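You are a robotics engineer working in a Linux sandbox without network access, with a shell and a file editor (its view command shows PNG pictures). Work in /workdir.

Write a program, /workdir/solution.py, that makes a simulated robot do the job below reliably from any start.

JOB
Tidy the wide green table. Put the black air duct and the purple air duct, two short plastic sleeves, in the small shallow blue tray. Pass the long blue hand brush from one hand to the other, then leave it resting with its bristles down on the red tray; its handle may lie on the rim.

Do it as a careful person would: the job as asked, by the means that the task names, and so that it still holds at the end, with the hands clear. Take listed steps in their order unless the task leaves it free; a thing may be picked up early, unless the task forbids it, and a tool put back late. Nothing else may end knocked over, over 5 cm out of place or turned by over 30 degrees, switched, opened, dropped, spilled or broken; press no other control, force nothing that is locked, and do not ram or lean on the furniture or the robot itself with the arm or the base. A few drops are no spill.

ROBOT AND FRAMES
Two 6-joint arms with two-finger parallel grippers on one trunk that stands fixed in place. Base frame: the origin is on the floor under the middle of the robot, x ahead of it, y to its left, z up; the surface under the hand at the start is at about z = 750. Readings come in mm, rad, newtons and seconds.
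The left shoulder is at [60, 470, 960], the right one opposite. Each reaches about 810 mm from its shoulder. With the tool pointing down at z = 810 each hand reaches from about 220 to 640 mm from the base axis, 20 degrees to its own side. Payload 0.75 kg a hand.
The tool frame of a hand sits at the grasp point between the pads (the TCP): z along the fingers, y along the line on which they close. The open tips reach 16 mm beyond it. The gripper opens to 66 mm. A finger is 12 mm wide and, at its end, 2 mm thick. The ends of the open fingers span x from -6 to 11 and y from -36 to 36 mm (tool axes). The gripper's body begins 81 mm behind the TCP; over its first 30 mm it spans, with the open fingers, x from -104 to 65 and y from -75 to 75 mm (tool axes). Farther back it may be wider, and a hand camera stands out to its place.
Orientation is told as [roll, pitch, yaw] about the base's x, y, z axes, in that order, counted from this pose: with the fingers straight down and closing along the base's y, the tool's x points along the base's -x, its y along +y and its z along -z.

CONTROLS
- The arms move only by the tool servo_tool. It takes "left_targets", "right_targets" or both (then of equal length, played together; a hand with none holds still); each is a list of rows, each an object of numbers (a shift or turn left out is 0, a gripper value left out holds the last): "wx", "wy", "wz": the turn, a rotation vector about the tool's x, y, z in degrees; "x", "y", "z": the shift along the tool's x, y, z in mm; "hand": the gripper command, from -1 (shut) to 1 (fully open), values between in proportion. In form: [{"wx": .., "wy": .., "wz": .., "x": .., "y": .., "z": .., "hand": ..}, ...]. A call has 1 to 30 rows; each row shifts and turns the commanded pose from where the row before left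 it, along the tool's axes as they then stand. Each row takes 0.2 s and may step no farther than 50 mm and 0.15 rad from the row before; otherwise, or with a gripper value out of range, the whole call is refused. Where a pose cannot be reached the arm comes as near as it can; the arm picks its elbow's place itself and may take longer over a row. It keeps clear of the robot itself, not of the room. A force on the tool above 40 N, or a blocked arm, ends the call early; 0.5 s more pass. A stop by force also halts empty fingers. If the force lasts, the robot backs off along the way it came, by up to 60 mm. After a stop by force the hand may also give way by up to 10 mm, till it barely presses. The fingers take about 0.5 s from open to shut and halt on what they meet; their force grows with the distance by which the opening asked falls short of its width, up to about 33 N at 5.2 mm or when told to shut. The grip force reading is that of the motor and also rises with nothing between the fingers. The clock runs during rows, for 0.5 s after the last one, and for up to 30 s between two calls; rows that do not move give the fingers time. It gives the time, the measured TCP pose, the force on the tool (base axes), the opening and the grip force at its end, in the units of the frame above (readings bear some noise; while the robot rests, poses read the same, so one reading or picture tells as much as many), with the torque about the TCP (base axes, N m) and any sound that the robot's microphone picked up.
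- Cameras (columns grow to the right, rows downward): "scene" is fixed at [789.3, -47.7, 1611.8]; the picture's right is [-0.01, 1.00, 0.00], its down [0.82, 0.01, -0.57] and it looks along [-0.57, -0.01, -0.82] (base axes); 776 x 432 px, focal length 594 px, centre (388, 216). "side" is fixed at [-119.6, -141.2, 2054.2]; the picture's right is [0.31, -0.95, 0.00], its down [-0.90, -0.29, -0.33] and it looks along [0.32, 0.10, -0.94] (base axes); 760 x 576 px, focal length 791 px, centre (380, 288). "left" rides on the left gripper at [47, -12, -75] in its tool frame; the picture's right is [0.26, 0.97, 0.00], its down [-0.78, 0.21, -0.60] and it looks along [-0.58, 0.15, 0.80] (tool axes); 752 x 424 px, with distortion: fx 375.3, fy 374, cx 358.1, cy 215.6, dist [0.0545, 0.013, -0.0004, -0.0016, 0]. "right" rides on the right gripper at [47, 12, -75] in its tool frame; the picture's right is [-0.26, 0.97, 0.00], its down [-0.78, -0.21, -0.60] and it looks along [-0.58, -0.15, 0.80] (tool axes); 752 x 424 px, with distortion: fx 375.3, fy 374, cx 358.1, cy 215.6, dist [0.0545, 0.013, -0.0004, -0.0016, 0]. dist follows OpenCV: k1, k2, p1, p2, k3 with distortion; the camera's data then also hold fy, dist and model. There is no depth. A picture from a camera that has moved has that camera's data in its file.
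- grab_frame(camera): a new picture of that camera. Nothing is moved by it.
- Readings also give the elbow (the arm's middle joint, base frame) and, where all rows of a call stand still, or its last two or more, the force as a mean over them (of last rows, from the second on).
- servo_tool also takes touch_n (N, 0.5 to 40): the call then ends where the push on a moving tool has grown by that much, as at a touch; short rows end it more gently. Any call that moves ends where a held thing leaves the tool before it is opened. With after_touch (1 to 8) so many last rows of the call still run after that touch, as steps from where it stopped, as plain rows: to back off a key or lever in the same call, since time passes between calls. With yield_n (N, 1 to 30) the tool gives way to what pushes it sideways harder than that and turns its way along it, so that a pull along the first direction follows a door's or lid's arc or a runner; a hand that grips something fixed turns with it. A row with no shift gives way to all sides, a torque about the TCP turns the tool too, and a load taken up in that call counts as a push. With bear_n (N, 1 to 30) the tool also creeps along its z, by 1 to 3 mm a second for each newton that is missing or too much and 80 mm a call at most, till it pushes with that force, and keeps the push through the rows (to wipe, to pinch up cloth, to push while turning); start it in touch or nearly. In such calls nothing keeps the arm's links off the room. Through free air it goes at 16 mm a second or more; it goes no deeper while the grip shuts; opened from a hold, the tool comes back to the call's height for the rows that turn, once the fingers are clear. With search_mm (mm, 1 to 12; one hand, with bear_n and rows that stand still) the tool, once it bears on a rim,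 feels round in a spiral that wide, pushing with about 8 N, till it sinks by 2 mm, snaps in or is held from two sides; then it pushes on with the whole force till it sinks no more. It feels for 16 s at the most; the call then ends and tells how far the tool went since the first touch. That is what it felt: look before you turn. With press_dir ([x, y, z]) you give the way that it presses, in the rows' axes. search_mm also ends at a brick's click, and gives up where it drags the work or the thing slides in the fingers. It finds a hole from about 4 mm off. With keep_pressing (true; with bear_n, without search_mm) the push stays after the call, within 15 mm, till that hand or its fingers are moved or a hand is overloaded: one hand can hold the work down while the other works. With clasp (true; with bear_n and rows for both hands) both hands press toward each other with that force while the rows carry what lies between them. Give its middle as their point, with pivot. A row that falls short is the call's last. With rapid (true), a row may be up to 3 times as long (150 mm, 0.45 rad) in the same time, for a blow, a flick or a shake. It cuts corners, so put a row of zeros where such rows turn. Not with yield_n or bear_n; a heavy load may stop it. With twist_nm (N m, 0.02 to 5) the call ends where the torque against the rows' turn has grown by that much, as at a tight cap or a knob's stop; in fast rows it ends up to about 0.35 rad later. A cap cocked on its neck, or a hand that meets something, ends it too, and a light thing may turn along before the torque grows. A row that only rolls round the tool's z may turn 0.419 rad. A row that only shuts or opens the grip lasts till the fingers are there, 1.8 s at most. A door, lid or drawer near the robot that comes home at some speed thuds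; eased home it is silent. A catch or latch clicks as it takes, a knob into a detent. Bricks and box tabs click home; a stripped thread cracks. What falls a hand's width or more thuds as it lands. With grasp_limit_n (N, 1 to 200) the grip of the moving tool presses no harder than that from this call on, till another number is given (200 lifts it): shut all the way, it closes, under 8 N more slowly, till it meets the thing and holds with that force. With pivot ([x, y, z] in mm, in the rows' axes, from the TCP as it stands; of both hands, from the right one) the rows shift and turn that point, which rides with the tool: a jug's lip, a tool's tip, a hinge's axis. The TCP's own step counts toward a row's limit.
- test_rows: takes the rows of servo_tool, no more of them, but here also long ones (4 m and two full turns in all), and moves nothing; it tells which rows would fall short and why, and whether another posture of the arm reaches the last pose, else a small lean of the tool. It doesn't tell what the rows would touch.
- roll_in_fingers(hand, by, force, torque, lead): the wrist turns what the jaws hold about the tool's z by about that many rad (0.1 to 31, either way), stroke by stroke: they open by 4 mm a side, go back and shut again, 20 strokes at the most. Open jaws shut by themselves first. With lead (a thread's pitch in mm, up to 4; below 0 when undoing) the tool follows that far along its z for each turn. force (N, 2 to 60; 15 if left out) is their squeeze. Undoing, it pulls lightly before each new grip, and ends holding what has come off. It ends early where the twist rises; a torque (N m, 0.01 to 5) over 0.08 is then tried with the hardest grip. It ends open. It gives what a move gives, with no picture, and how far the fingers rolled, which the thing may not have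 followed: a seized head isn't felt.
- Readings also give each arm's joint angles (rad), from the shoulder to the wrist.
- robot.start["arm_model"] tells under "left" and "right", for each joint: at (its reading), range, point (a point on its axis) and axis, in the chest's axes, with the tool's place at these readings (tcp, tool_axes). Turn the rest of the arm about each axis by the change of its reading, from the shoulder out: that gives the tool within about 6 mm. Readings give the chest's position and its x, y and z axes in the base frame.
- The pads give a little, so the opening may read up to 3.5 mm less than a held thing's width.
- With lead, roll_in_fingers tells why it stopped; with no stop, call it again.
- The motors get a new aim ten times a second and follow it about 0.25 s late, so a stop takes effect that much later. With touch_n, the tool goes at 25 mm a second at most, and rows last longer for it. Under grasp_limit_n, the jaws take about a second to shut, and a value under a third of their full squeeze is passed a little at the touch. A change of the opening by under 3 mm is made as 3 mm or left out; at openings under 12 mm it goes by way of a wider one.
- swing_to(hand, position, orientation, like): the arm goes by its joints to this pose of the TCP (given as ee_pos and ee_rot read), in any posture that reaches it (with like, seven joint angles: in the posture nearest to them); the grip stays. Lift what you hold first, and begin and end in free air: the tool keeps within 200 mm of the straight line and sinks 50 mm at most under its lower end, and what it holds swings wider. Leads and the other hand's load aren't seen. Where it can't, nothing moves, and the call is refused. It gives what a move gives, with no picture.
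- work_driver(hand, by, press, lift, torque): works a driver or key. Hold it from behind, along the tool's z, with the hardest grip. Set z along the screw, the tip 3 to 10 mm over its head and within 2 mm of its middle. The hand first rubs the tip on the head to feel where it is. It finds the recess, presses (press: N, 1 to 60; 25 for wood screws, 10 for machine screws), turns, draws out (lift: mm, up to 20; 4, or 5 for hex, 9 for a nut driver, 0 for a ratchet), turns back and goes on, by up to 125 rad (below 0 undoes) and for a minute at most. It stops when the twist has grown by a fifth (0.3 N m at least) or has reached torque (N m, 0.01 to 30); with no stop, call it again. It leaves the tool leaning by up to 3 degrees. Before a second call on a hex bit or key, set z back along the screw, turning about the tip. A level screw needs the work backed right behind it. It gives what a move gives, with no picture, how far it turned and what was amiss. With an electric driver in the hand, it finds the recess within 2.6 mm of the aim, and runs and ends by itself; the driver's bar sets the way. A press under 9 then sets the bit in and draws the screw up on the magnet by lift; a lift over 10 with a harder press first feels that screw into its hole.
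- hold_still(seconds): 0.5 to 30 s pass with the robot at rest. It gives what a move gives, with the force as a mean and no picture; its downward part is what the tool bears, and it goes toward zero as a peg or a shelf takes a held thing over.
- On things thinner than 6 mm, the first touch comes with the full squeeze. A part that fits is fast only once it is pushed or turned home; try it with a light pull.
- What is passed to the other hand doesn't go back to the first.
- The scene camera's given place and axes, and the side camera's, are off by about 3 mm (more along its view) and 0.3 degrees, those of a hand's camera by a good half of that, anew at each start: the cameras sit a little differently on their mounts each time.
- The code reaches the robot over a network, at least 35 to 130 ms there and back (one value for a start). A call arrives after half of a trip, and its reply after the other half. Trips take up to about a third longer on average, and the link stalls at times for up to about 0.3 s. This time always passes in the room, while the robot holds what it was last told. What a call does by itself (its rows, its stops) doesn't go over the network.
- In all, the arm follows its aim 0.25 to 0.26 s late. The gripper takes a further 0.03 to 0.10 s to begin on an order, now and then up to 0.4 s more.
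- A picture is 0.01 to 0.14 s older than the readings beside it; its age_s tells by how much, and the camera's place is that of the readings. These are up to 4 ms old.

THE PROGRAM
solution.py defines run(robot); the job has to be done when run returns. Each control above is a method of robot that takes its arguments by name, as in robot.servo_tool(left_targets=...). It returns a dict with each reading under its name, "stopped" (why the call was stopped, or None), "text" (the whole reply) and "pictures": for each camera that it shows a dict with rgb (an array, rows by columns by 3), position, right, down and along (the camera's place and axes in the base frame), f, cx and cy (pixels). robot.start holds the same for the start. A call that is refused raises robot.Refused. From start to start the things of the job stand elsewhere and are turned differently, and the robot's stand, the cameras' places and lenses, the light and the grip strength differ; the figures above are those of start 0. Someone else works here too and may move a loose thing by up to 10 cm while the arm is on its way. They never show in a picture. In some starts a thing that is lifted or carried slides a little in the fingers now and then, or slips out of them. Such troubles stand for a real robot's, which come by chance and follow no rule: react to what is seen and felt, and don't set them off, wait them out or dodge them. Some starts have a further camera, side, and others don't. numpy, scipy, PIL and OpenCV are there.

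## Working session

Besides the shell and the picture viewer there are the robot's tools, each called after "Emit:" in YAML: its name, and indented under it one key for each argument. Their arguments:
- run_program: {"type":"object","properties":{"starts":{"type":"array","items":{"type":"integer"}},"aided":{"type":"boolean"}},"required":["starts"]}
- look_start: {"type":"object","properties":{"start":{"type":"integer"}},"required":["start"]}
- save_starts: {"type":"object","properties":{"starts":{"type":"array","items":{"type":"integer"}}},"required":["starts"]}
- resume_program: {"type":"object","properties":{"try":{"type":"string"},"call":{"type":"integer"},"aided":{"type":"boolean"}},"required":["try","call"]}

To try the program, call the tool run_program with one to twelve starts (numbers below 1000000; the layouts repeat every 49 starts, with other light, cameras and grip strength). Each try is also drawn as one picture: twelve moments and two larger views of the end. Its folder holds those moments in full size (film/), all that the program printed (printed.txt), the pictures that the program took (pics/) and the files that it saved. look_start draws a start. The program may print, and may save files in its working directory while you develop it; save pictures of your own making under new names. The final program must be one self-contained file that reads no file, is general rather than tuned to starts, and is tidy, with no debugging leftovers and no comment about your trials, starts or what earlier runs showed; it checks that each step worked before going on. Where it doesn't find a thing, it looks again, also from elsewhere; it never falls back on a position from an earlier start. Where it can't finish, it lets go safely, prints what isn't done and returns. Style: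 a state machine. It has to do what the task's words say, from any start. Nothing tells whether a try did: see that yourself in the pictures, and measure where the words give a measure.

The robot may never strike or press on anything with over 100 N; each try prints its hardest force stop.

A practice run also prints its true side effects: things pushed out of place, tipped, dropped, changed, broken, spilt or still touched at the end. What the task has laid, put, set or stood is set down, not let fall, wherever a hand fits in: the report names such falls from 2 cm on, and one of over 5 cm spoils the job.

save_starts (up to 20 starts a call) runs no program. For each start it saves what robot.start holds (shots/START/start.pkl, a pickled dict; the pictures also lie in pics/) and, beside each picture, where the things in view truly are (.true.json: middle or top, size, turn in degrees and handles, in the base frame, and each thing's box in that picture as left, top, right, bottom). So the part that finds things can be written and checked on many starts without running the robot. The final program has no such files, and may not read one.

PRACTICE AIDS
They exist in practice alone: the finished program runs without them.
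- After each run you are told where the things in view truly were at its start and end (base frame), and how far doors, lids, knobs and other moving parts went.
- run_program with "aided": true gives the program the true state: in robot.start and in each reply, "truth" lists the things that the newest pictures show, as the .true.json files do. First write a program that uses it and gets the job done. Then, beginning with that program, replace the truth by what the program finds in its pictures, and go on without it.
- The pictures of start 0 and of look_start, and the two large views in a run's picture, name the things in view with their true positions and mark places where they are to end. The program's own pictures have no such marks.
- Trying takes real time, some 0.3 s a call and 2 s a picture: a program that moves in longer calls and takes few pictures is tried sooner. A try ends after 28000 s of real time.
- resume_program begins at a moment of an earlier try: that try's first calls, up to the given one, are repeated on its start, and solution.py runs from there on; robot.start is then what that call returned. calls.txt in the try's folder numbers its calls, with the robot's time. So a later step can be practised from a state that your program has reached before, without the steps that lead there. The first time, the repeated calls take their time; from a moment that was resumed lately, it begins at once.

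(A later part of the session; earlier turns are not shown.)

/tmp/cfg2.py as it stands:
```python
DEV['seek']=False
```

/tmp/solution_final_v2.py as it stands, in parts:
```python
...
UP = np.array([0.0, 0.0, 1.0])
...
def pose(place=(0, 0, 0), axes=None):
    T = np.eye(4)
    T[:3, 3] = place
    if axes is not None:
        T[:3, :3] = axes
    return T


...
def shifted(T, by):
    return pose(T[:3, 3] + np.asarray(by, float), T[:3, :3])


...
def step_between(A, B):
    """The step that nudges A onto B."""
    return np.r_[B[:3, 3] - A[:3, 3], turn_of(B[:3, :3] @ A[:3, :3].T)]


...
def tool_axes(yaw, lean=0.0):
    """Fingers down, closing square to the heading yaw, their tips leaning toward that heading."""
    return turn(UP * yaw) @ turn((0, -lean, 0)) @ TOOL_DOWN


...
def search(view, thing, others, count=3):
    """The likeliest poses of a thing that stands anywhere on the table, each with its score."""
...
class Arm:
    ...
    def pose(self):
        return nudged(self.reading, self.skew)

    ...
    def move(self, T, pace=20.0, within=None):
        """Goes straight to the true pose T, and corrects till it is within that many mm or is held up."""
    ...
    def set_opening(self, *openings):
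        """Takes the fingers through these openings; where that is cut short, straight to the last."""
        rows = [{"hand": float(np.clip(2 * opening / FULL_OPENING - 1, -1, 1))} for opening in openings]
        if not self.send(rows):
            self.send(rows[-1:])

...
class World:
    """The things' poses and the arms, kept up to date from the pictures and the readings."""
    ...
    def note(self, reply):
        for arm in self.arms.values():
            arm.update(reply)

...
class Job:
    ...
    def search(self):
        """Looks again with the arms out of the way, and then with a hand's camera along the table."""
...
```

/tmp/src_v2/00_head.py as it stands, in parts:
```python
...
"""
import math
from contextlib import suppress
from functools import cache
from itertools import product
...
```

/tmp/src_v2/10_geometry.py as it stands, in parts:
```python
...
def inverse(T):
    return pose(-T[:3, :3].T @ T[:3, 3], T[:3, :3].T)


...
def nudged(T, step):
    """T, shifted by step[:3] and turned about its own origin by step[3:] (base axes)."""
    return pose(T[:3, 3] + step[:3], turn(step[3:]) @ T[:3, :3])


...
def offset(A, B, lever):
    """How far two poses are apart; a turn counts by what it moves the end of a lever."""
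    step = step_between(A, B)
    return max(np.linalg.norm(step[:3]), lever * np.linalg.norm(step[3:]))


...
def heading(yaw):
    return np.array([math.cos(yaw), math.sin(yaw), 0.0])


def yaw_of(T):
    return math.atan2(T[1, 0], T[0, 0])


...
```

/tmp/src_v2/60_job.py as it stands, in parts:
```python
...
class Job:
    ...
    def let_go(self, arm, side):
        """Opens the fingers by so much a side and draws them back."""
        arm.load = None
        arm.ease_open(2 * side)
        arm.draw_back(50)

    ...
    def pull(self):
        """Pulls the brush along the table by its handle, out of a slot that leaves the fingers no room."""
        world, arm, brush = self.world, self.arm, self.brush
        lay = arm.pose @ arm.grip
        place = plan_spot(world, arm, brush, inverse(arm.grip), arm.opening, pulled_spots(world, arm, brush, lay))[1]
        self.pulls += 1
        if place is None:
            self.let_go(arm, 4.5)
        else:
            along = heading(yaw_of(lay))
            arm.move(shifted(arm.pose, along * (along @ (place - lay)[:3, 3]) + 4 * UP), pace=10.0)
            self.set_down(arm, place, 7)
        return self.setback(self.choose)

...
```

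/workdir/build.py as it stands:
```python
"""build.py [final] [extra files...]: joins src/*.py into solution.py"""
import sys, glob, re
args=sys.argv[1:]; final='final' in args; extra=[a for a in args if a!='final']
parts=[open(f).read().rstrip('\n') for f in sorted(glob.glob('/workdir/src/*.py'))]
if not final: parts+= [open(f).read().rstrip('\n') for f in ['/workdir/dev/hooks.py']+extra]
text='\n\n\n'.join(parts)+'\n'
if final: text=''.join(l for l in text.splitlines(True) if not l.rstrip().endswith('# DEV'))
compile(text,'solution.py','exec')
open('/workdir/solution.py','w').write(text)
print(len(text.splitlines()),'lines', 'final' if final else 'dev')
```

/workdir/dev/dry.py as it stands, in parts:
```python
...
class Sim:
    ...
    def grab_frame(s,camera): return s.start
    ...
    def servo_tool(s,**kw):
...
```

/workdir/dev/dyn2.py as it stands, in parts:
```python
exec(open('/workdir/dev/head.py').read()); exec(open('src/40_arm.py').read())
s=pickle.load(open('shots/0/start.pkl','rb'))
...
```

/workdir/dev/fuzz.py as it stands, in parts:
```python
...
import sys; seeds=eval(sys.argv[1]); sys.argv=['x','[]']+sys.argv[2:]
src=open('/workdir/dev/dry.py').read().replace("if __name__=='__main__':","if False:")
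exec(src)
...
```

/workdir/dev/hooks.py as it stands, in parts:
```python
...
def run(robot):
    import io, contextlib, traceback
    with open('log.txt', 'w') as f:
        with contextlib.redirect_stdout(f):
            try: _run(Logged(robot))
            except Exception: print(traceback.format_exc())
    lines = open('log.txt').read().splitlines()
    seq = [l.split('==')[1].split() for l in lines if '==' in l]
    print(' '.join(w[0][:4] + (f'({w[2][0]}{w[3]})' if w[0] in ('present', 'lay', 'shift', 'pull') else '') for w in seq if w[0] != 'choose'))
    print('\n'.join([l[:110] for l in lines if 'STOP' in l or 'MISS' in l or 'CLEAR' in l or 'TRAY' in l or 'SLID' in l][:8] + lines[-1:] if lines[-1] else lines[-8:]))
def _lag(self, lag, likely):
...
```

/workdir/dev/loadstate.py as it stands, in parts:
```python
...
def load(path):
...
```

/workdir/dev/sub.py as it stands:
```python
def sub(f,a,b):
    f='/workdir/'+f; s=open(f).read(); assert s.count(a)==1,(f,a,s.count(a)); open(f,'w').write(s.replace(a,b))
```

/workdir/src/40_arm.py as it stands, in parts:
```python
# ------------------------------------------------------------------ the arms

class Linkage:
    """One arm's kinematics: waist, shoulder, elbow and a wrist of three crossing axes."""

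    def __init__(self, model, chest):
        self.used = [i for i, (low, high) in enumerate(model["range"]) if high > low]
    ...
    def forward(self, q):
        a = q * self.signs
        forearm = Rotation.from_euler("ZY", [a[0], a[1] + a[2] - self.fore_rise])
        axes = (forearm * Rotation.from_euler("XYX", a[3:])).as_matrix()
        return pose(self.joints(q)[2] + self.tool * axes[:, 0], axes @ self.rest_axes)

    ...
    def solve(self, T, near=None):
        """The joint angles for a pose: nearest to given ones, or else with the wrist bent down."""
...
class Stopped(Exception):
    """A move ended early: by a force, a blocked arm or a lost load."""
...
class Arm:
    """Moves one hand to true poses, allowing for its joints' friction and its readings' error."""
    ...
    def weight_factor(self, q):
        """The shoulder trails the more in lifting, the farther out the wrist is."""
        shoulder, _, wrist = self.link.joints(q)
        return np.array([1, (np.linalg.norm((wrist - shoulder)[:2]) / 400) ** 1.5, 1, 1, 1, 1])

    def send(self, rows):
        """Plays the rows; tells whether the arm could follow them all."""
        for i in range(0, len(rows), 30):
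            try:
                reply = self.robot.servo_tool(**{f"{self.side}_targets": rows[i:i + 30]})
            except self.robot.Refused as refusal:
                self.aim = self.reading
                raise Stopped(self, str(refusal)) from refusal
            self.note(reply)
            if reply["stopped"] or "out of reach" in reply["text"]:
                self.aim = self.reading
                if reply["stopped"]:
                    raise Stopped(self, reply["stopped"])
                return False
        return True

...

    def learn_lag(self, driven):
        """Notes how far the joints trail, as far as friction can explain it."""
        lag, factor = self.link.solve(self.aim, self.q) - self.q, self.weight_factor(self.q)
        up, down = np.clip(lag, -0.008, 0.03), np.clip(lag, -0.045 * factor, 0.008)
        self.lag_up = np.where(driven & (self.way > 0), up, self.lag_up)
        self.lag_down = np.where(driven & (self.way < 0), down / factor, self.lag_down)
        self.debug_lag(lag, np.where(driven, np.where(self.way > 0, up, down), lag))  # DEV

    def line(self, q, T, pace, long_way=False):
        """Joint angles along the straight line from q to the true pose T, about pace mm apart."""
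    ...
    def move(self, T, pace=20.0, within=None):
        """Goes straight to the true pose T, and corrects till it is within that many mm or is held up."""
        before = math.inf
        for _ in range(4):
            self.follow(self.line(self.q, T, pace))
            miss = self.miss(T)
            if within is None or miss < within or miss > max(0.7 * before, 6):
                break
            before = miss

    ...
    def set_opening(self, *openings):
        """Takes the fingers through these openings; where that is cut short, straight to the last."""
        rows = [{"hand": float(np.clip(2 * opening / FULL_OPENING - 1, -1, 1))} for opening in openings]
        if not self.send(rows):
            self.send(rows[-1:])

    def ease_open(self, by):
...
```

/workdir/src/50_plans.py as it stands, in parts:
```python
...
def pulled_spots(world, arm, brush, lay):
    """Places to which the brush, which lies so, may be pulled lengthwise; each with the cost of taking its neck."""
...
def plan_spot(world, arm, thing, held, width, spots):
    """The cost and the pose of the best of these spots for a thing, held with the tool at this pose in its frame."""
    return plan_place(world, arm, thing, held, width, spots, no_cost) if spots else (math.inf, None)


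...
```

Emit:
resume_program:
  try: "047_start4001"
  call: 86
  aided: true

```text
start 4001: the program ran to its end; ended at 666 s after 120 calls; force stops 0; side effects: none; picture: runs/051_start4001/film.png
truly, at the start (base frame, mm): air duct middle [284.0, 70.0, 763.0], turned -14.0 degrees; blue tray middle [323.0, 171.0, 764.0], turned -172.0 degrees; air duct middle [327.0, -65.0, 763.0], turned -118.0 degrees; hand brush middle [212.0, -273.0, 789.0], turned 86.0 degrees; red reject tray middle [375.0, -250.0, 785.0], turned -90.0 degrees; trim ring middle [500.0, -358.0, 816.0], turned -90.0 degrees; air duct middle [500.0, -356.0, 799.0], turned -90.0 degrees; impeller middle [500.0, -356.0, 797.0], turned -90.0 degrees; fan power button middle [476.0, 145.0, 773.0], slid to -0.0 (shut 0.0, open 2.0); battery cell middle [495.0, 97.0, 768.0], turned -90.0 degrees; fan housing middle [495.0, 141.0, 774.0], turned -90.0 degrees; cell spring middle [495.0, 63.0, 763.0], slid to 1.3 (shut 0.0, open 3.0); motor core middle [500.0, -353.0, 772.0], turned -90.0 degrees; fan power button middle [481.0, -406.0, 773.0], slid to -0.0 (shut 0.0, open 2.0); trim ring middle [595.0, -358.0, 816.0], turned -90.0 degrees; hand fan middle [500.0, -410.0, 774.0], turned -90.0 degrees
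truly, at the end (base frame, mm): air duct middle [370.0, 172.0, 767.0], turned -2.0 degrees; blue tray middle [324.0, 170.0, 764.0], turned -171.0 degrees; air duct middle [292.0, 166.0, 767.0], turned -155.0 degrees; hand brush middle [274.0, -311.0, 780.0], turned 86.0 degrees; red reject tray middle [381.0, -250.0, 785.0], turned -92.0 degrees; trim ring middle [500.0, -358.0, 816.0], turned -90.0 degrees; air duct middle [500.0, -356.0, 799.0], turned -90.0 degrees; impeller middle [500.0, -356.0, 797.0], turned -90.0 degrees; fan power button middle [481.0, -406.0, 773.0], slid to -0.0 (shut 0.0, open 2.0); handle cover middle [500.0, -447.0, 781.0], turned -90.0 degrees; hand fan middle [500.0, -410.0, 774.0], turned -90.0 degrees; motor core middle [500.0, -353.0, 772.0], turned -90.0 degrees; handle cover middle [498.0, 286.0, 760.0], turned -6.0 degrees; handle cover middle [504.0, 288.0, 757.0], turned 7.0 degrees; handle cover middle [498.0, 288.0, 751.0], turned 4.0 degrees; handle cover middle [501.0, 286.0, 754.0], turned -3.0 degrees
truly, parts that move: fan power button slides from 0 (shut) to 2 (open) mm: -0 at the start, -0 to -0 on the way, -0 at the end; cell spring slides from 0 (shut) to 3 (open) mm: 1.3 at the start, 1.3 to 1.3 on the way, 1.3 at the end; motor shaft turns from 0 (shut) to 360 (open) degrees: 0 at the start, 0 to 0 on the way, 0 at the end
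surv insp appr sear stud appr surv appr sear stud appr conf appr pick pull(r74r0Nr-12) reco pull(r74r0Nr-12) appr appr appr appr surv appr appr surv appr appr surv sear appr surv sear stud appr chec
[ 44 278.5] TRAY red reject tray [6,0,0]
Not done: black duct, brush
```

View /workdir/runs/051_start4001/film.png

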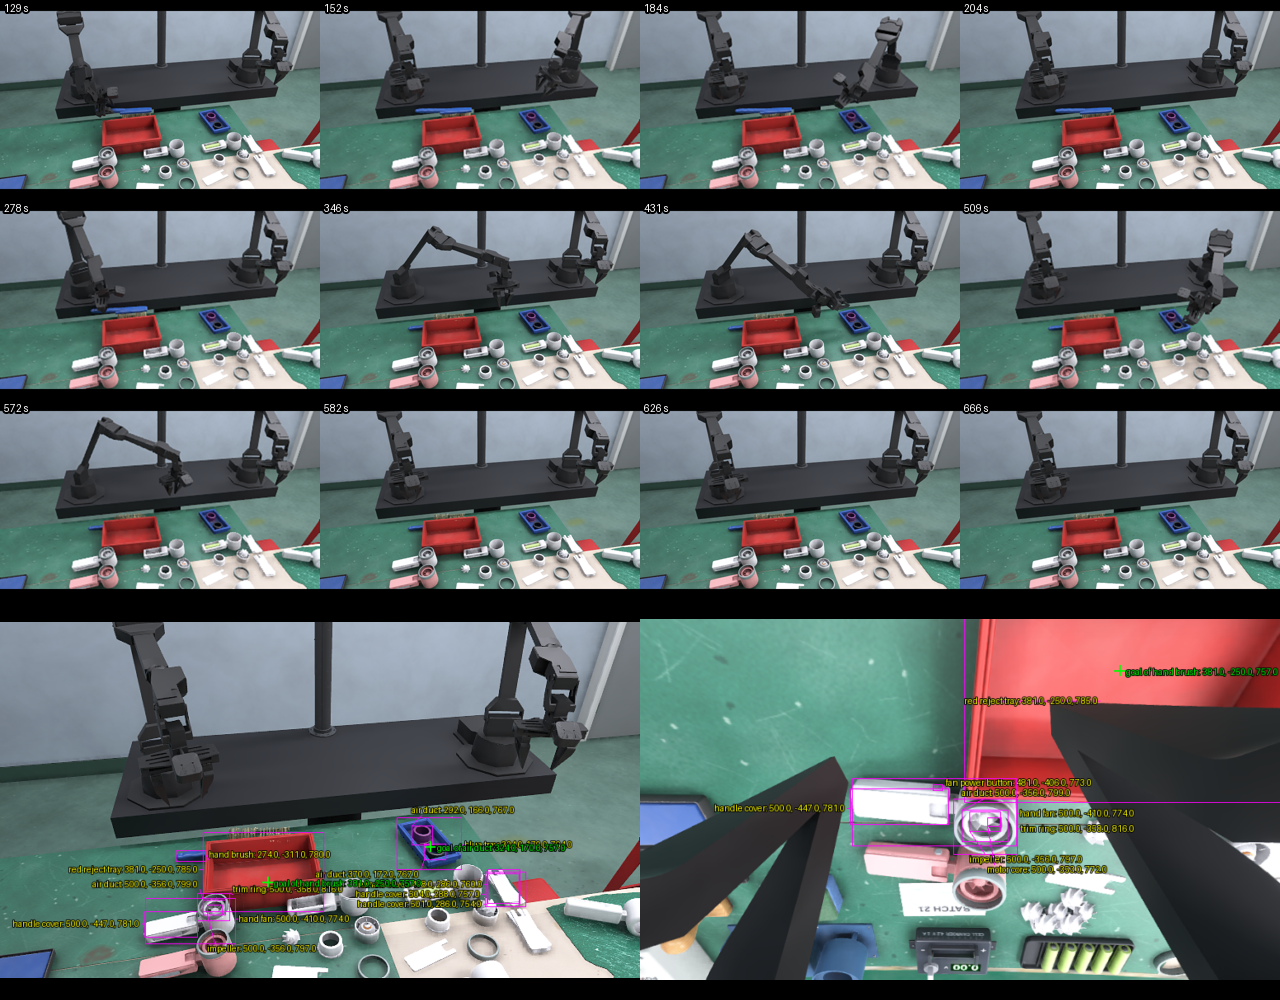

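```bash
cd /workdir && grep -v "scene\| side " runs/051_start4001/log.txt | cut -c1-200 | sed -n 1,90p
```

```text
[  0   0.0] == survey black duct None None open 57.7 47.0
[  2   0.0] == choose black duct None None open 57.7 47.0
[  2   0.0] == inspect black duct None None open 57.7 47.0
[  3 146.1] route left room 40 from [338,407,978] to [327,182,947] 12
[  5 151.5] pic 1  l[324,182,941]sk[-5,-1,-1][-1,0,0] blue[-4,-1,-0]70/70 pure[-5,-1,-4]16/17
[  5 151.5] == choose black duct None None open 65.9 47.0
[  5 151.5] == approach black duct None None open 65.9 47.0
[  5 151.5] plans left:inf None;
[  5 151.5] plans left:inf None;
[  5 151.5] plans right:inf None;
[  5 151.5] == choose black duct None None open 65.9 47.0
[  5 151.5] == search black duct None None open 65.9 47.0
[  5 151.5] route left room 40 from [324,182,941] to [340,400,980] 13
[  8 160.8] == choose black duct None None open 65.9 47.0
[  8 160.8] == study black duct None None open 65.9 47.0
[  9 168.4] route right room 40 from [338,-399,979] to [186,-14,897] 11
[ 11 171.2] pic 4  r[191,-15,888]sk[5,1,-4][0,-1,3] rede[3,-1,0]26/27 brue[1,1,-0]p-0r0(p0t0)36/37 blake[-120,-156,1]t89(0)26/28
[ 11 171.2] == approach black duct None None open 65.9 65.9
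[ 11 171.2] plans left:44.0 l137;
[ 11 171.2] plans left:inf None;
[ 11 171.2] plans right:inf None;
[ 11 171.2] route right room 40 from [191,-15,888] to [340,-400,980] 11
[ 12 177.6] route left room 38 from [340,400,977] to [229,9,820] 20
[ 15 186.9] pic 5  l[231,10,818]sk[-5,-1,-1][-1,0,0] blake[-117,-163,1]t89(0)5/10?
[ 15 186.9] == survey black duct left l137 open 65.9 65.9
[ 17 186.9] == choose black duct left l137 open 65.9 65.9
[ 17 186.9] == approach black duct left l137 open 65.9 65.9
[ 17 186.9] plans left:inf None;
[ 17 186.9] plans left:inf None;
[ 17 186.9] plans right:inf None;
[ 17 186.9] == choose black duct left None open 65.9 65.9
[ 17 186.9] == search black duct left None open 65.9 65.9
[ 17 186.9] route left room 40 from [231,10,818] to [340,400,980] 20
[ 21 203.3] == choose black duct left None open 65.9 65.9
[ 21 203.3] == study black duct left None open 65.9 65.9
[ 22 211.5] route right room 40 from [341,-401,986] to [183,-125,895] 9
[ 24 215.9] pic 10  r[183,-124,893]sk[4,1,-4][0,-1,3] rede[3,-1,0]20/24 brue[2,1,-0]p-0r-0(p0t0)93/93 blake[-120,-263,1]t90(0)20/26
[ 24 215.9] == approach black duct left None open 65.9 65.9
[ 24 215.9] plans left:inf None;
[ 24 215.9] plans left:inf None;
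[ 24 215.9] plans right:inf None;
[ 24 215.9] == choose black duct left None open 65.9 65.9
[ 24 215.9] == confirm purple duct left None open 65.9 65.9
[ 24 215.9] route right room 40 from [183,-124,893] to [340,-400,980] 9
[ 26 224.0] route left room 40 from [342,398,986] to [287,155,892] 9
[ 28 228.2] pic 11  l[289,152,890]sk[-4,-5,-1][-1,-0,0] blue[-4,1,-0]60/60 pure[-4,1,4]t2(0)50/51
[ 28 228.2] == choose purple duct left None open 65.9 65.9
[ 28 228.2] == approach brush left None open 65.9 65.9
[ 28 228.2] plans left:41.8 -113f30F;
[ 28 228.2] plans right:inf None;
[ 28 228.2] plans left:inf None;
[ 28 228.2] plans right:inf None;
[ 28 228.2] plans left:inf None;
[ 28 228.2] plans right:26.1 74r0Nr-12;
[ 28 228.2] route left room 40 from [289,152,890] to [340,400,980] 9
[ 29 262.5] route right room 40 from [345,-401,984] to [229,-368,920] 9
[ 31 265.0] pic 12  r[228,-365,924]sk[1,1,-2][1,0,3] rede[4,-1,-0]78/81 blue[-2,1,0]8/8? brue[3,1,0]p-0r0(p0t0)135/138
[ 31 265.0] == pick brush right 74r0Nr-12 open 65.9 65.9
[ 34 268.1] pic 13  r[221,-346,866]sk[2,3,-1][0,0,3] rede[4,-1,-0]35/36 brue[2,-0,0]p0r0(p0t0)122/130
[ 36 269.7] pic 14  r[217,-349,848]sk[2,2,-2][0,1,3] rede[3,-2,-0]27/28 brue[3,1,0]p0r0(p0t0)121/122
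[ 37 271.3] NOTE servo_tool 3 right hand out of reach, approached as far as the arm can: row 3 (row 3: the arm would meet the robot's body; short by 4.0 mm and 0.0 rad)
[ 39 272.1] pic 15  r[212,-346,821]sk[2,1,-2][0,1,3] rede[3,-2,-0]16/17 brue[3,2,0]p0r0(p0t0)93/93
[ 40 273.5] == choose brush right 74r0Nr-12 open 65.9 21.8
[ 40 273.5] == pull brush right 74r0Nr-12 open 65.9 21.8
[ 41 276.0] NOTE servo_tool 5 right hand out of reach, approached as far as the arm can: row 3 (row 3: the arm would meet the robot's body; short by 9.0 mm and 0.0 rad)
[ 41 276.0] == recover brush right 74r0Nr-12 open 65.9 21.5
[ 43 278.5] == choose brush right 74r0Nr-12 open 65.9 21.5
[ 43 278.5] == pull brush right 74r0Nr-12 open 65.9 21.5
[ 44 278.5] TRAY red reject tray [6,0,0]
[ 45 283.5] == choose brush right 74r0Nr-12 open 65.9 30.7
[ 45 283.5] == approach brush right 74r0Nr-12 open 65.9 30.7
[ 45 283.5] plans left:inf None;
[ 45 283.5] plans right:52.6 41r30Nr-26;
[ 45 283.5] plans left:inf None;
[ 45 283.5] plans right:inf None;
[ 45 283.5] route right room 37 from [211,-373,883] to [240,-382,881] 4
[ 47 315.0] pic 16 suspect r[244,-382,883]sk[2,1,-2][0,1,3] rede[-1,-1,-0]41/47 blue[-5,0,-0]91/91 brue[-59,40,9]p0r0(p-28t177)0/106?
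[ 49 315.0] pic 19  r[244,-382,886]sk[2,1,1][2,-2,4] rede[-1,-0,0]40/47 blue[-5,1,-0]46/47 brue[112,323,9]p-0r0(p-28t177)53/70
[ 49 315.0] == approach brush right 41r30Nr-26 open 65.9 30.7
[ 49 315.0] plans left:5.0 -76f40N;
[ 49 315.0] plans right:20.0 -56f10F;
[ 49 315.0] route right room 40 from [244,-382,886] to [333,2,906] 14
[ 51 345.2] pic 20 suspect r[322,3,896]sk[2,1,1][2,-2,4] rede[-1,-1,0]7/9? blue[-5,1,-0]16/18 brue[112,323,9]p-0r0(p-28t177)0/67?
[ 53 345.2] pic 23  r[322,-0,894]sk[2,-2,-1][1,-2,4] rede[-1,-1,0]7/9? blue[-5,1,-0]0/0? brue[-4,427,9]p-0r0(p-28t177)20/28
[ 53 345.2] == approach brush right -56f10F open 65.9 30.7
[ 53 345.2] plans left:2.8 -56f50N;
[ 53 345.2] plans right:inf None;
[ 53 345.2] route right room 40 from [322,-0,894] to [340,-400,980] 21
[ 55 384.1] route left room 39 from [337,400,984] to [365,133,864] 18
[ 58 392.5] pic 24 suspect l[367,130,864]sk[-4,-5,-1][-1,-0,0] rede[-1,-0,0]9/9? blue[-5,1,-0]13/13 brue[-4,427,9]p-0r-0(p-28t177)1/85?
```

```bash
cd /workdir && awk '$2>266 && $2<320' runs/051_start4001/calls.txt; ls runs/051_start4001/film; cat > solution.py <<'EOF'
def run(robot):
    s = robot.start
    print("\n".join(l for l in s["text"].splitlines() if l.startswith("right")))
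    from PIL import Image
    ims = [Image.fromarray(robot.grab_frame(camera=c)["pictures"][c]["rgb"]) for c in ("scene", "right", "side")]
    out = Image.new("RGB", (1400, 420))
    out.paste(ims[0].crop((150, 150, 450, 360)).resize((600, 420)), (0, 0))
    out.paste(ims[1], (600, 0))
    out.save("probe.png")
EOF
```

```text
123 266.7 s servo_tool
124 268.1 s servo_tool
125 268.2 s grab_frame
126 269.7 s servo_tool
127 269.8 s grab_frame
128 271.3 s servo_tool
129 272.1 s servo_tool
130 272.2 s grab_frame
131 273.5 s servo_tool
132 276.0 s servo_tool
133 277.6 s hold_still
134 278.5 s servo_tool
135 281.9 s servo_tool
136 283.5 s servo_tool
137 315.0 s servo_tool
138 315.1 s grab_frame
139 316.0 s grab_frame
140 316.1 s grab_frame
00_129s.png
01_152s.png
02_184s.png
03_204s.png
04_278s.png
05_346s.png
06_431s.png
07_509s.png
08_572s.png
09_582s.png
10_626s.png
11_666s.png
```

Emit:
resume_program:
  try: "051_start4001"
  call: 134
  aided: true

```text
start 4001: the program ran to its end; ended at 279 s after 3 calls; force stops 0; side effects: brush is still touched; picture: runs/052_start4001/film.png
truly, at the start (base frame, mm): air duct middle [284.0, 70.0, 763.0], turned -14.0 degrees; blue tray middle [323.0, 171.0, 764.0], turned -172.0 degrees; air duct middle [327.0, -65.0, 763.0], turned -118.0 degrees; hand brush middle [212.0, -273.0, 789.0], turned 86.0 degrees; red reject tray middle [375.0, -250.0, 785.0], turned -90.0 degrees; trim ring middle [500.0, -358.0, 816.0], turned -90.0 degrees; air duct middle [500.0, -356.0, 799.0], turned -90.0 degrees; impeller middle [500.0, -356.0, 797.0], turned -90.0 degrees; fan power button middle [476.0, 145.0, 773.0], slid to -0.0 (shut 0.0, open 2.0); battery cell middle [495.0, 97.0, 768.0], turned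 -90.0 degrees; fan housing middle [495.0, 141.0, 774.0], turned -90.0 degrees; cell spring middle [495.0, 63.0, 763.0], slid to 1.3 (shut 0.0, open 3.0); motor core middle [500.0, -353.0, 772.0], turned -90.0 degrees; fan power button middle [481.0, -406.0, 773.0], slid to -0.0 (shut 0.0, open 2.0); trim ring middle [595.0, -358.0, 816.0], turned -90.0 degrees; hand fan middle [500.0, -410.0, 774.0], turned -90.0 degrees
truly, at the end (base frame, mm): air duct middle [370.0, 172.0, 767.0], turned -2.0 degrees; blue tray middle [324.0, 170.0, 764.0], turned -171.0 degrees; air duct middle [292.0, 166.0, 767.0], turned -155.0 degrees; hand brush middle [195.0, -300.0, 799.0], turned 86.0 degrees; red reject tray middle [375.0, -250.0, 785.0], turned -90.0 degrees; handle cover middle [498.0, 286.0, 760.0], turned -6.0 degrees; handle cover middle [504.0, 288.0, 757.0], turned 7.0 degrees; handle cover middle [498.0, 288.0, 751.0], turned 4.0 degrees; handle cover middle [501.0, 286.0, 754.0], turned -3.0 degrees; trim ring middle [500.0, -358.0, 816.0], turned -90.0 degrees; air duct middle [500.0, -356.0, 799.0], turned -90.0 degrees; impeller middle [500.0, -356.0, 797.0], turned -90.0 degrees; hand fan middle [500.0, -410.0, 774.0], turned -90.0 degrees; handle cover middle [500.0, -447.0, 781.0], turned -90.0 degrees; battery cell middle [610.0, 419.0, 775.0], turned -119.0 degrees; impeller middle [572.0, 205.0, 789.0], turned -90.0 degrees
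truly, parts that move: fan power button slides from 0 (shut) to 2 (open) mm: -0 at the start, -0 to -0 on the way, -0 at the end; cell spring slides from 0 (shut) to 3 (open) mm: 1.3 at the start, 1.3 to 1.3 on the way, 1.3 at the end
right_ee_pos: [196.5, -374.7, 833.2]
right_ee_rot: [0.209, 0.026, 1.447]
right_ft_force: [-1.8, -1.0, -14.5]
right_torque: [-0.07, -0.39, -0.07]
right_grip_width: 21.5
right_finger_force: 33.2
right_joint angles: [0.49, -0.136, 0.0, 2.618, 0.131, 0.852, -1.051]
right_elbow: [75.9, -461.0, 1265.1]
right joints allow a turn about the tool's z of: [4.014, -1.92]
```

View /workdir/runs/052_start4001/probe.png

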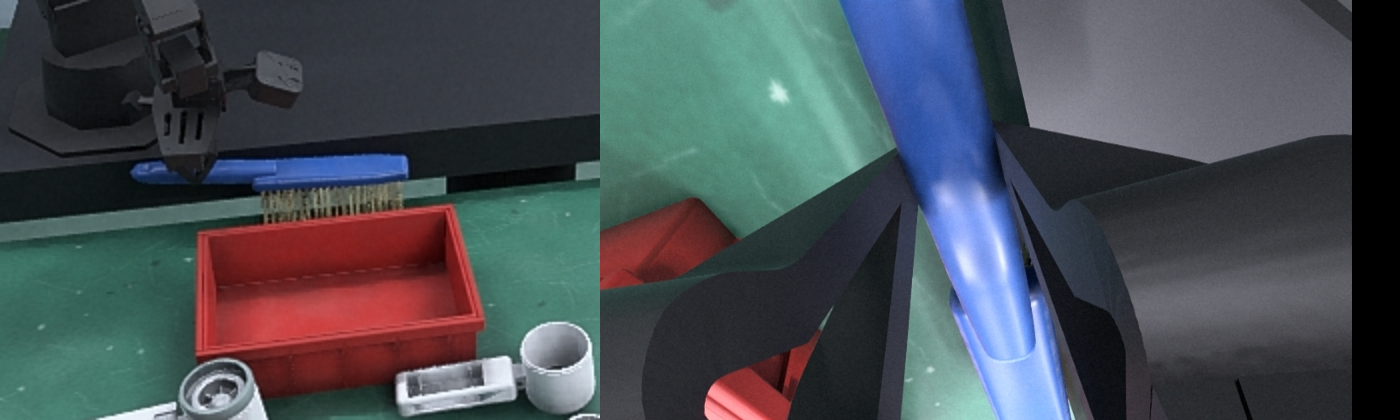

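```bash
cd /workdir && cp /tmp/solution_final_v2.py solution.py; grep -n "def handle_grips" -A16 src/50_plans.py | head -3; python3 - <<'EOF'
import json,glob
for f in sorted(glob.glob('/workdir/runs/051_start4001/pics/*right.json'))[-9:]:
    d=json.load(open(f)); print(f[-16:], {k:d[k] for k in d if k in('position','along','time_s')})
EOF
```

```text
70:def handle_grips(places, tilts, depth):
71-    """Grips at these (x, lean) on the handle, from above or tilted to a side; the pads roll it onto its flats."""
72-    grips = []
s/156_right.json {'position': [205.2, -393.6, 900.4], 'along': [0.0763, 0.5709, -0.8175]}
s/166_right.json {'position': [238.2, -461.6, 929.5], 'along': [0.0853, 0.8968, -0.4342]}
s/171_right.json {'position': [357.9, -2.1, 976.9], 'along': [-0.4827, 0.0456, -0.8746]}
s/187_right.json {'position': [347.2, 67.5, 966.0], 'along': [-0.206, 0.3862, -0.8991]}
s/190_right.json {'position': [347.6, 68.3, 966.4], 'along': [-0.205, 0.3886, -0.8984]}
s/211_right.json {'position': [223.8, -466.8, 938.9], 'along': [0.286, 0.8531, -0.4363]}
s/216_right.json {'position': [185.5, -27.1, 980.5], 'along': [0.5557, 0.0365, -0.8306]}
s/226_right.json {'position': [231.7, -467.2, 937.2], 'along': [0.2925, 0.8587, -0.4209]}
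s/238_right.json {'position': [269.5, -260.6, 1138.0], 'along': [0.2662, -0.1786, -0.9473]}
```

```bash
cd /workdir && cat > /tmp/probe_cmd.py <<'EOF'
def run(robot):
    import re
    np.set_printoptions(precision=1, suppress=True)
    w = World(robot); arm = w.arms['right']
    def rows_to(P, Q):
        s = step_between(P, Q); local = s.reshape(2, 3) @ P[:3, :3]
        return [dict(zip(("x", "y", "z", "wx", "wy", "wz"), map(float, [*local[0], *np.degrees(local[1])])))]
    def short(r):
        m = re.search(r"short by ([0-9.]+) mm", r['text']); return m and float(m.group(1))
    def probe(P, tag):
        print(tag, 'read', arm.reading[:3, 3], 'aim', P[:3, 3],
              [short(robot.test_rows(right_targets=rows_to(P, shifted(P, np.array(d, float))))) for d in ((-40, 0, 0), (-50, 0, 0), (-60, 0, 0))],
              [short(robot.test_rows(right_targets=rows_to(P, shifted(P, np.array((-70., 0, 60)))) + rows_to(P, shifted(P, np.array((0., 0, -d)))))) for d in (90, 100)])
    T = pose((245, -60, 835), tool_axes(0.0))
    arm.set_opening(20.0)
    arm.move(shifted(T, 120 * UP), pace=40.); arm.move(T, pace=20.)
    probe(arm.aim, 'before')
    P = arm.aim
    for k in range(2):
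        rows = rows_to(P, shifted(P, np.array((-10., 0, 0)))) * 6
        r = robot.servo_tool(right_targets=rows); w.note(r)
        print([l for l in r['text'].splitlines() if 'reach' in l])
        probe(P, 'after guard')
        w.note(robot.servo_tool(right_targets=[{'x': 0.0}] * 3)); probe(P, 'after zero rows')
        w.note(robot.servo_tool(right_targets=rows_to(P, shifted(P, np.array((10., 0, 0)))) * 3)); probe(P, 'after 30 out')
EOF
cat /tmp/solution_final_v2.py /tmp/probe_cmd.py > solution.py
```

```text
(no output)
```

Emit:
run_program:
  starts: [4001]
  aided: true

```text
start 4001: the program ran to its end; ended at 16 s after 44 calls; force stops 0; side effects: none; picture: runs/053_start4001/film.png
truly, at the start (base frame, mm): air duct middle [284.0, 70.0, 763.0], turned -14.0 degrees; blue tray middle [323.0, 171.0, 764.0], turned -172.0 degrees; air duct middle [327.0, -65.0, 763.0], turned -118.0 degrees; hand brush middle [212.0, -273.0, 789.0], turned 86.0 degrees; red reject tray middle [375.0, -250.0, 785.0], turned -90.0 degrees; trim ring middle [500.0, -358.0, 816.0], turned -90.0 degrees; air duct middle [500.0, -356.0, 799.0], turned -90.0 degrees; impeller middle [500.0, -356.0, 797.0], turned -90.0 degrees; fan power button middle [476.0, 145.0, 773.0], slid to -0.0 (shut 0.0, open 2.0); battery cell middle [495.0, 97.0, 768.0], turned -90.0 degrees; fan housing middle [495.0, 141.0, 774.0], turned -90.0 degrees; cell spring middle [495.0, 63.0, 763.0], slid to 1.3 (shut 0.0, open 3.0); motor core middle [500.0, -353.0, 772.0], turned -90.0 degrees; fan power button middle [481.0, -406.0, 773.0], slid to -0.0 (shut 0.0, open 2.0); trim ring middle [595.0, -358.0, 816.0], turned -90.0 degrees; hand fan middle [500.0,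 -410.0, 774.0], turned -90.0 degrees
truly, at the end (base frame, mm): air duct middle [284.0, 70.0, 763.0], turned -14.0 degrees; blue tray middle [323.0, 171.0, 764.0], turned -172.0 degrees; air duct middle [327.0, -65.0, 763.0], turned -118.0 degrees; hand brush middle [212.0, -273.0, 789.0], turned 86.0 degrees; red reject tray middle [375.0, -250.0, 785.0], turned -90.0 degrees; fan power button middle [476.0, 145.0, 773.0], slid to -0.0 (shut 0.0, open 2.0); battery cell middle [495.0, 97.0, 768.0], turned -90.0 degrees; fan housing middle [489.0, -120.0, 774.0], turned -95.0 degrees; fan housing middle [495.0, 141.0, 774.0], turned -90.0 degrees; cell spring middle [495.0, 63.0, 763.0], slid to 1.3 (shut 0.0, open 3.0); motor lead middle [523.0, 211.0, 789.0]; air duct middle [570.0, 100.0, 763.0], turned -90.0 degrees; impeller middle [572.0, 205.0, 789.0], turned -90.0 degrees; motor shaft middle [572.0, -55.0, 780.0], turned to 0.0 degrees (shut 0.0, open 360.0); motor core middle [572.0, 205.0, 764.0], turned -90.0 degrees; handle cover middle [498.0, 286.0, 760.0], turned -6.0 degrees
truly, parts that move: fan power button slides from 0 (shut) to 2 (open) mm: -0 at the start, -0 to -0 on the way, -0 at the end; cell spring slides from 0 (shut) to 3 (open) mm: 1.3 at the start, 1.3 to 1.3 on the way, 1.3 at the end; motor shaft turns from 0 (shut) to 360 (open) degrees: 0 at the start, 0 to 0 on the way, 0 at the end
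before read [246.6 -59.6 837. ] aim [244.8 -60.7 833.1] [None, None, None] [48.0, 57.0]
[]
after guard read [190.  -65.3 820.7] aim [244.8 -60.7 833.1] [40.0, 50.0, 60.0] [91.0, 91.0]
after zero rows read [189.8 -65.4 820.8] aim [244.8 -60.7 833.1] [40.0, 50.0, 60.0] [91.0, 91.0]
after 30 out read [216.6 -65.  828.5] aim [244.8 -60.7 833.1] [10.0, 20.0, 30.0] [48.0, 58.0]
["right hand out of reach, approached as far as the arm can: row 4 (row 4: the arm would meet the robot's body; short by 10.0 mm and 0.0 rad)"]
after guard read [189.9 -65.  821.7] aim [244.8 -60.7 833.1] [40.0, 50.0, 60.0] [91.0, 91.0]
after zero rows read [189.8 -65.1 821.8] aim [244.8 -60.7 833.1] [40.0, 50.0, 60.0] [91.0, 91.0]
after 30 out read [217.2 -64.9 829.7] aim [244.8 -60.7 833.1] [10.0, 20.0, 30.0] [48.0, 57.0]
```

```bash
cd /workdir && export OMP_NUM_THREADS=1 OPENBLAS_NUM_THREADS=1 && cat src/00_head.py && cat > /tmp/p22.py <<'EOF'
import sys; sys.path.insert(0,'/workdir/dev')
from sub import sub
s=open('/workdir/src/40_arm.py').read()
a=s.index('    def send(self, rows):'); b=s.index('    def learn_lag(self, driven):')
new='''    def send(self, rows, aims):
        """Plays the rows, which lead from each aim to the next; tells whether the arm could follow them all."""
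        for i in range(0, len(rows), 30):
            try:
                reply = self.robot.servo_tool(**{f"{self.side}_targets": rows[i:i + 30]})
            except self.robot.Refused as refusal:
                raise Stopped(self, str(refusal)) from refusal
            self.note(reply)
            if reply["stopped"]:
                self.aim = self.reading
                raise Stopped(self, reply["stopped"])
            short = SHORTFALL.search(reply["text"])
            if short:
                row = i + int(short[1])
                step = step_between(aims[row], aims[row - 1])
                left_over = np.array(short.group(2, 3), float) / (np.linalg.norm(step.reshape(2, 3), axis=1) + 1e-9)
                self.aim = nudged(aims[row], min(left_over.max(), 1.0) * step)
                return False
            self.aim = aims[min(i + 30, len(rows))]
        return True

    def follow(self, path):
        """Leads the joints through these angles, each commanded ahead by its expected lag.

        Tells whether the arm went all the way; it may fall a little short.
        """
        last = self.q
        lag = self.link.solve(self.aim, last) - last
        rows, aims, driven = [], [self.aim], np.zeros(6, bool)
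        for q in path:
            going = np.abs(q - last) > 0.0012
            self.way = np.where(going, np.sign(q - last), self.way)
            lag = np.where(going, np.where(self.way > 0, self.lag_up, self.lag_down * self.weight_factor(q)), lag)
            last = np.where(going, q, last)
            driven |= going
            step = step_between(aims[-1], self.link.forward(q + lag))
            count = math.ceil(max(np.linalg.norm(step[:3]) / 48, np.linalg.norm(step[3:]) / 0.145, 0.1))
            for _ in range(count):
                local = (step.reshape(2, 3) / count) @ aims[-1][:3, :3]
                values = [*local[0], *np.degrees(local[1])]
                rows.append(dict(zip(("x", "y", "z", "wx", "wy", "wz"), map(float, values))))
                aims.append(nudged(aims[-1], step / count))
        if self.send(rows, aims):
            self.learn_lag(driven)
            return True
        if offset(self.aim, aims[-1], 100) > 10:
            raise Stopped(self, "out of reach")
        return False

'''
open('/workdir/src/40_arm.py','w').write(s[:a]+new+s[b:])
sub('src/40_arm.py', '''            self.follow(self.line(self.q, T, pace))
            miss = self.miss(T)
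            if within is None or miss < within or miss > max(0.7 * before, 6):
''', '''            followed = self.follow(self.line(self.q, T, pace))
            miss = self.miss(T)
            if not followed or within is None or miss < within or miss > max(0.7 * before, 6):
''')
sub('src/40_arm.py', '''        if not self.send(rows):
            self.send(rows[-1:])
''', '''        if not self.send(rows, [self.aim] * (len(rows) + 1)):
            self.send(rows[-1:], [self.aim] * 2)
''')
sub('src/40_arm.py', '''# ------------------------------------------------------------------ the arms

''', '''# ------------------------------------------------------------------ the arms

SHORTFALL = re.compile(r"out of reach.*?\\(row (\\d+):.*?short by ([\\d.]+) mm and ([\\d.]+) rad")


''')
sub('src/00_head.py', 'import math\n', 'import math\nimport re\n')
sub('src/60_job.py', '''        lay = arm.pose @ arm.grip
        place = plan_spot(world, arm, brush, inverse(arm.grip), arm.opening, pulled_spots(world, arm, brush, lay))[1]
        self.pulls += 1
        if place is None:
            self.let_go(arm, 4.5)
        else:
            along = heading(yaw_of(lay))
            arm.move(shifted(arm.pose, along * (along @ (place - lay)[:3, 3]) + 4 * UP), pace=10.0)
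''', '''        lay, start = brush.pose, brush.pose @ self.grip.pose
        place = plan_spot(world, arm, brush, inverse(arm.grip), arm.opening, pulled_spots(world, arm, brush, lay))[1]
        self.pulls += 1
        if place is None:
            arm.move(start, pace=6.0)
            self.let_go(arm, 4.5)
        else:
            along = heading(yaw_of(lay))
            arm.move(shifted(start, along * (along @ (place - lay)[:3, 3]) + 4 * UP), pace=10.0)
''')
EOF
python3 /tmp/p22.py; grep -h "out of reach" runs/*/log.txt | cut -c1-230; grep -n "def nudged" -A6 src/10_geometry.py;  grep -n "def step_between" -A6 src/10_geometry.py; grep -n "send(\|\.aim" src/*.py dev/*.py | grep -v "^src/40_arm"
```

```text
"""Tidies the green table: both air ducts go into the blue tray, then the hand brush is passed
from one hand to the other and laid, bristles down, in the red tray.

The things are found by fitting their outlines to the pictures. The fixed cameras tell roughly
where they are; the hand cameras tell exactly, and also how far a hand lies from its reading.
"""
import math
from contextlib import suppress
from functools import cache
from itertools import product

import cv2
import numpy as np
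from scipy import fft
from scipy.linalg import block_diag
from scipy.spatial import ConvexHull
from scipy.spatial.transform import Rotation

TABLE_Z = 750.0
WORK_AREA = (170.0, 640.0, -620.0, 520.0)  # x from, x to, y from, y to
PIXEL_MIDDLE = 0.5
FULL_OPENING = 66.0
CLUTTER_HEIGHT = 60.0
TRAVEL_ROOM = 13.0
ROUGH, SURE = 7.0, 3.0   # how far off a thing may be, as a fixed camera or a hand's camera has seen it
[  9  16.4] NOTE servo_tool 14 left hand out of reach, approached as far as the arm can: row 5 (row 5: the arm is stretched; short by 11.0 mm and 0.0 rad)
[ 37 271.3] NOTE servo_tool 3 right hand out of reach, approached as far as the arm can: row 3 (row 3: the arm would meet the robot's body; short by 4.0 mm and 0.0 rad)
[ 41 276.0] NOTE servo_tool 5 right hand out of reach, approached as far as the arm can: row 3 (row 3: the arm would meet the robot's body; short by 9.0 mm and 0.0 rad)
38:def nudged(T, step):
39-    """T, shifted by step[:3] and turned about its own origin by step[3:] (base axes)."""
40-    return pose(T[:3, 3] + step[:3], turn(step[3:]) @ T[:3, :3])
41-
42-
43-def step_between(A, B):
44-    """The step that nudges A onto B."""
43:def step_between(A, B):
44-    """The step that nudges A onto B."""
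45-    return np.r_[B[:3, 3] - A[:3, 3], turn_of(B[:3, :3] @ A[:3, :3].T)]
46-
47-
48-def offset(A, B, lever):
49-    """How far two poses are apart; a turn counts by what it moves the end of a lever."""
dev/watchpull.py:7:            send(rows[i:i+8], **kw)
```

```bash
cd /workdir && export OMP_NUM_THREADS=1 OPENBLAS_NUM_THREADS=1 && cat > /tmp/probe_aim.py <<'EOF'
def run(robot):
    np.set_printoptions(precision=1, suppress=True)
    w = World(robot); arm = w.arms['right']
    Arm.learn_lag = lambda self, driven: None
    note = arm.note
    def noting(r):
        note(r)
        for l in r['text'].splitlines():
            if 'reach' in l: print('    ', l[60:])
    arm.note = noting
    R = pose((330, -300, 950), tool_axes(0.0))
    def home(tag):
        arm.move(shifted(R, np.array((-40., -40, 50))), pace=40.); arm.move(R, pace=20.)
        print(tag, step_between(R, arm.reading) * (1, 1, 1, 57.3, 57.3, 57.3))
    def go(rows_of):
        try: rows_of()
        except Stopped as e: print('    stopped', e)
    def straight(step, n):
        step = np.array(step, float); rows, aims = [], [arm.aim]
        for _ in range(n):
            local = step.reshape(2, 3) @ aims[-1][:3, :3]
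            rows.append(dict(zip(("x", "y", "z", "wx", "wy", "wz"), map(float, [*local[0], *np.degrees(local[1])])))); aims.append(nudged(aims[-1], step))
        arm.send(rows, aims)
    home('first'); home('second')
    arm.move(pose((245, -60, 955), tool_axes(0.0)), pace=40.); arm.move(pose((245, -60, 835), tool_axes(0.0)), pace=20.)
    go(lambda: straight((-14, 0, 0, 0, 0, 0), 8)); arm.move(shifted(arm.pose, np.array((30., 0, 110))), pace=20.); home('body')
    go(lambda: straight((35, 0, 0, 0, 0, 0), 14)); home('stretched')
    go(lambda: straight((10, 5, 0, 0, 0, 0), 40)); arm.set_opening(30.); arm.set_opening(40., 50., 60.); print('    opening', arm.opening); home('stretched slowly')
    go(lambda: straight((0, 0, 0, 0, 0, 0.14), 35)); home('roll limit')
    go(lambda: straight((0, 0, 0, 0, 0.14, 0), 20)); home('pitch limit')
    go(lambda: straight((0, 30, 0, 0, 0, 0), 20)); home('other arm')
EOF
python3 build.py final && cat /tmp/probe_aim.py >> solution.py
```

```text
2118 lines final
```

Emit:
run_program:
  starts: [4001]
  aided: true

```text
start 4001: the program crashed; ended at 41 s after 20 calls; force stops 0; side effects: none; picture: runs/054_start4001/film.png
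truly, at the start (base frame, mm): air duct middle [284.0, 70.0, 763.0], turned -14.0 degrees; blue tray middle [323.0, 171.0, 764.0], turned -172.0 degrees; air duct middle [327.0, -65.0, 763.0], turned -118.0 degrees; hand brush middle [212.0, -273.0, 789.0], turned 86.0 degrees; red reject tray middle [375.0, -250.0, 785.0], turned -90.0 degrees; trim ring middle [500.0, -358.0, 816.0], turned -90.0 degrees; air duct middle [500.0, -356.0, 799.0], turned -90.0 degrees; impeller middle [500.0, -356.0, 797.0], turned -90.0 degrees; fan power button middle [476.0, 145.0, 773.0], slid to -0.0 (shut 0.0, open 2.0); battery cell middle [495.0, 97.0, 768.0], turned -90.0 degrees; fan housing middle [495.0, 141.0, 774.0], turned -90.0 degrees; cell spring middle [495.0, 63.0, 763.0], slid to 1.3 (shut 0.0, open 3.0); motor core middle [500.0, -353.0, 772.0], turned -90.0 degrees; fan power button middle [481.0, -406.0, 773.0], slid to -0.0 (shut 0.0, open 2.0); trim ring middle [595.0, -358.0, 816.0], turned -90.0 degrees; hand fan middle [500.0, -410.0, 774.0], turned -90.0 degrees
truly, at the end (base frame, mm): air duct middle [284.0, 70.0, 763.0], turned -14.0 degrees; blue tray middle [323.0, 171.0, 764.0], turned -172.0 degrees; air duct middle [327.0, -65.0, 763.0], turned -118.0 degrees; hand brush middle [212.0, -273.0, 789.0], turned 86.0 degrees; red reject tray middle [375.0, -250.0, 785.0], turned -90.0 degrees; trim ring middle [500.0, -358.0, 816.0], turned -90.0 degrees; air duct middle [500.0, -356.0, 799.0], turned -90.0 degrees; impeller middle [500.0, -356.0, 797.0], turned -90.0 degrees; hand fan middle [500.0, -410.0, 774.0], turned -90.0 degrees; fan power button middle [476.0, 145.0, 773.0], slid to -0.0 (shut 0.0, open 2.0); battery cell middle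 [495.0, 97.0, 768.0], turned -90.0 degrees; fan housing middle [495.0, 141.0, 774.0], turned -90.0 degrees; cell spring middle [495.0, 63.0, 763.0], slid to 1.3 (shut 0.0, open 3.0); handle cover middle [500.0, -447.0, 781.0], turned -90.0 degrees; fan housing middle [489.0, -120.0, 774.0], turned -95.0 degrees; trim ring middle [595.0, -358.0, 816.0], turned -90.0 degrees
truly, parts that move: fan power button slides from 0 (shut) to 2 (open) mm: -0 at the start, -0 to -0 on the way, -0 at the end; cell spring slides from 0 (shut) to 3 (open) mm: 1.3 at the start, 1.3 to 1.3 on the way, 1.3 at the end; motor shaft turns from 0 (shut) to 360 (open) degrees: 0 at the start, 0 to 0 on the way, 0 at the end
first [ 0.2  0.7  0.3 -0.1 -0.6 -0.2]
second [ 0.1  0.3 -0.4 -0.  -0.1 -0.2]
     ow 5 (row 5: the arm would meet the robot's body; short by 12.0 mm and 0.0 rad)
body [-1.7 -2.1  1.5 -0.1 -0.3  0.1]
     ow 8 (row 8: the arm is stretched; short by 6.0 mm and 0.0 rad)
stretched [ 0.  -1.7 -1.1  0.1 -0.4 -0.3]
     ow 23 (row 23: the arm is stretched; short by 4.0 mm and 0.0 rad)
    opening 59.9
stretched slowly [-1.  -2.5  1.2 -0.1 -0.1 -0. ]
     ow 27 (row 27: joint 6 at its end (1 is at the shoulder); short by 2.0 mm and 0.14 rad)
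     ow 1 (row 1: joint 6 at its end (1 is at the shoulder); short by 10.0 mm and 0.105 rad)
Traceback (most recent call last):
  File "solution.py", line 2147, in run
    go(lambda: straight((0, 0, 0, 0, 0, 0.14), 35)); home('roll limit')
                                                     ~~~~^^^^^^^^^^^^^^
  File "solution.py", line 2131, in home
    arm.move(shifted(R, np.array((-40., -40, 50))), pace=40.); arm.move(R, pace=20.)
    ~~~~~~~~^^^^^^^^^^^^^^^^^^^^^^^^^^^^^^^^^^^^^^^^^^^^^^^^^
  File "solution.py", line 902, in move
    followed = self.follow(self.line(self.q, T, pace))
  File "solution.py", line 854, in follow
    raise Stopped(self, "out of reach")
<run_path>.Stopped: out of reach
```

```bash
cd /workdir && export OMP_NUM_THREADS=1 OPENBLAS_NUM_THREADS=1 && echo "PLATFORM = Solid(box(-250, 172, -610, 610, 785, 830))" > /tmp/shrink.py && sed -i "s/if 'STOP' in l or 'MISS' in l/if 'STOP' in l or 'out of reach' in l or 'MISS' in l/; s/\[l\[:110\] for l in lines if/[l.replace('out of reach, approached as far as the arm can', '')[:125] for l in lines if/" dev/hooks.py && python3 build.py /tmp/cfg2.py /tmp/shrink.py
```

```text
2242 lines dev
```

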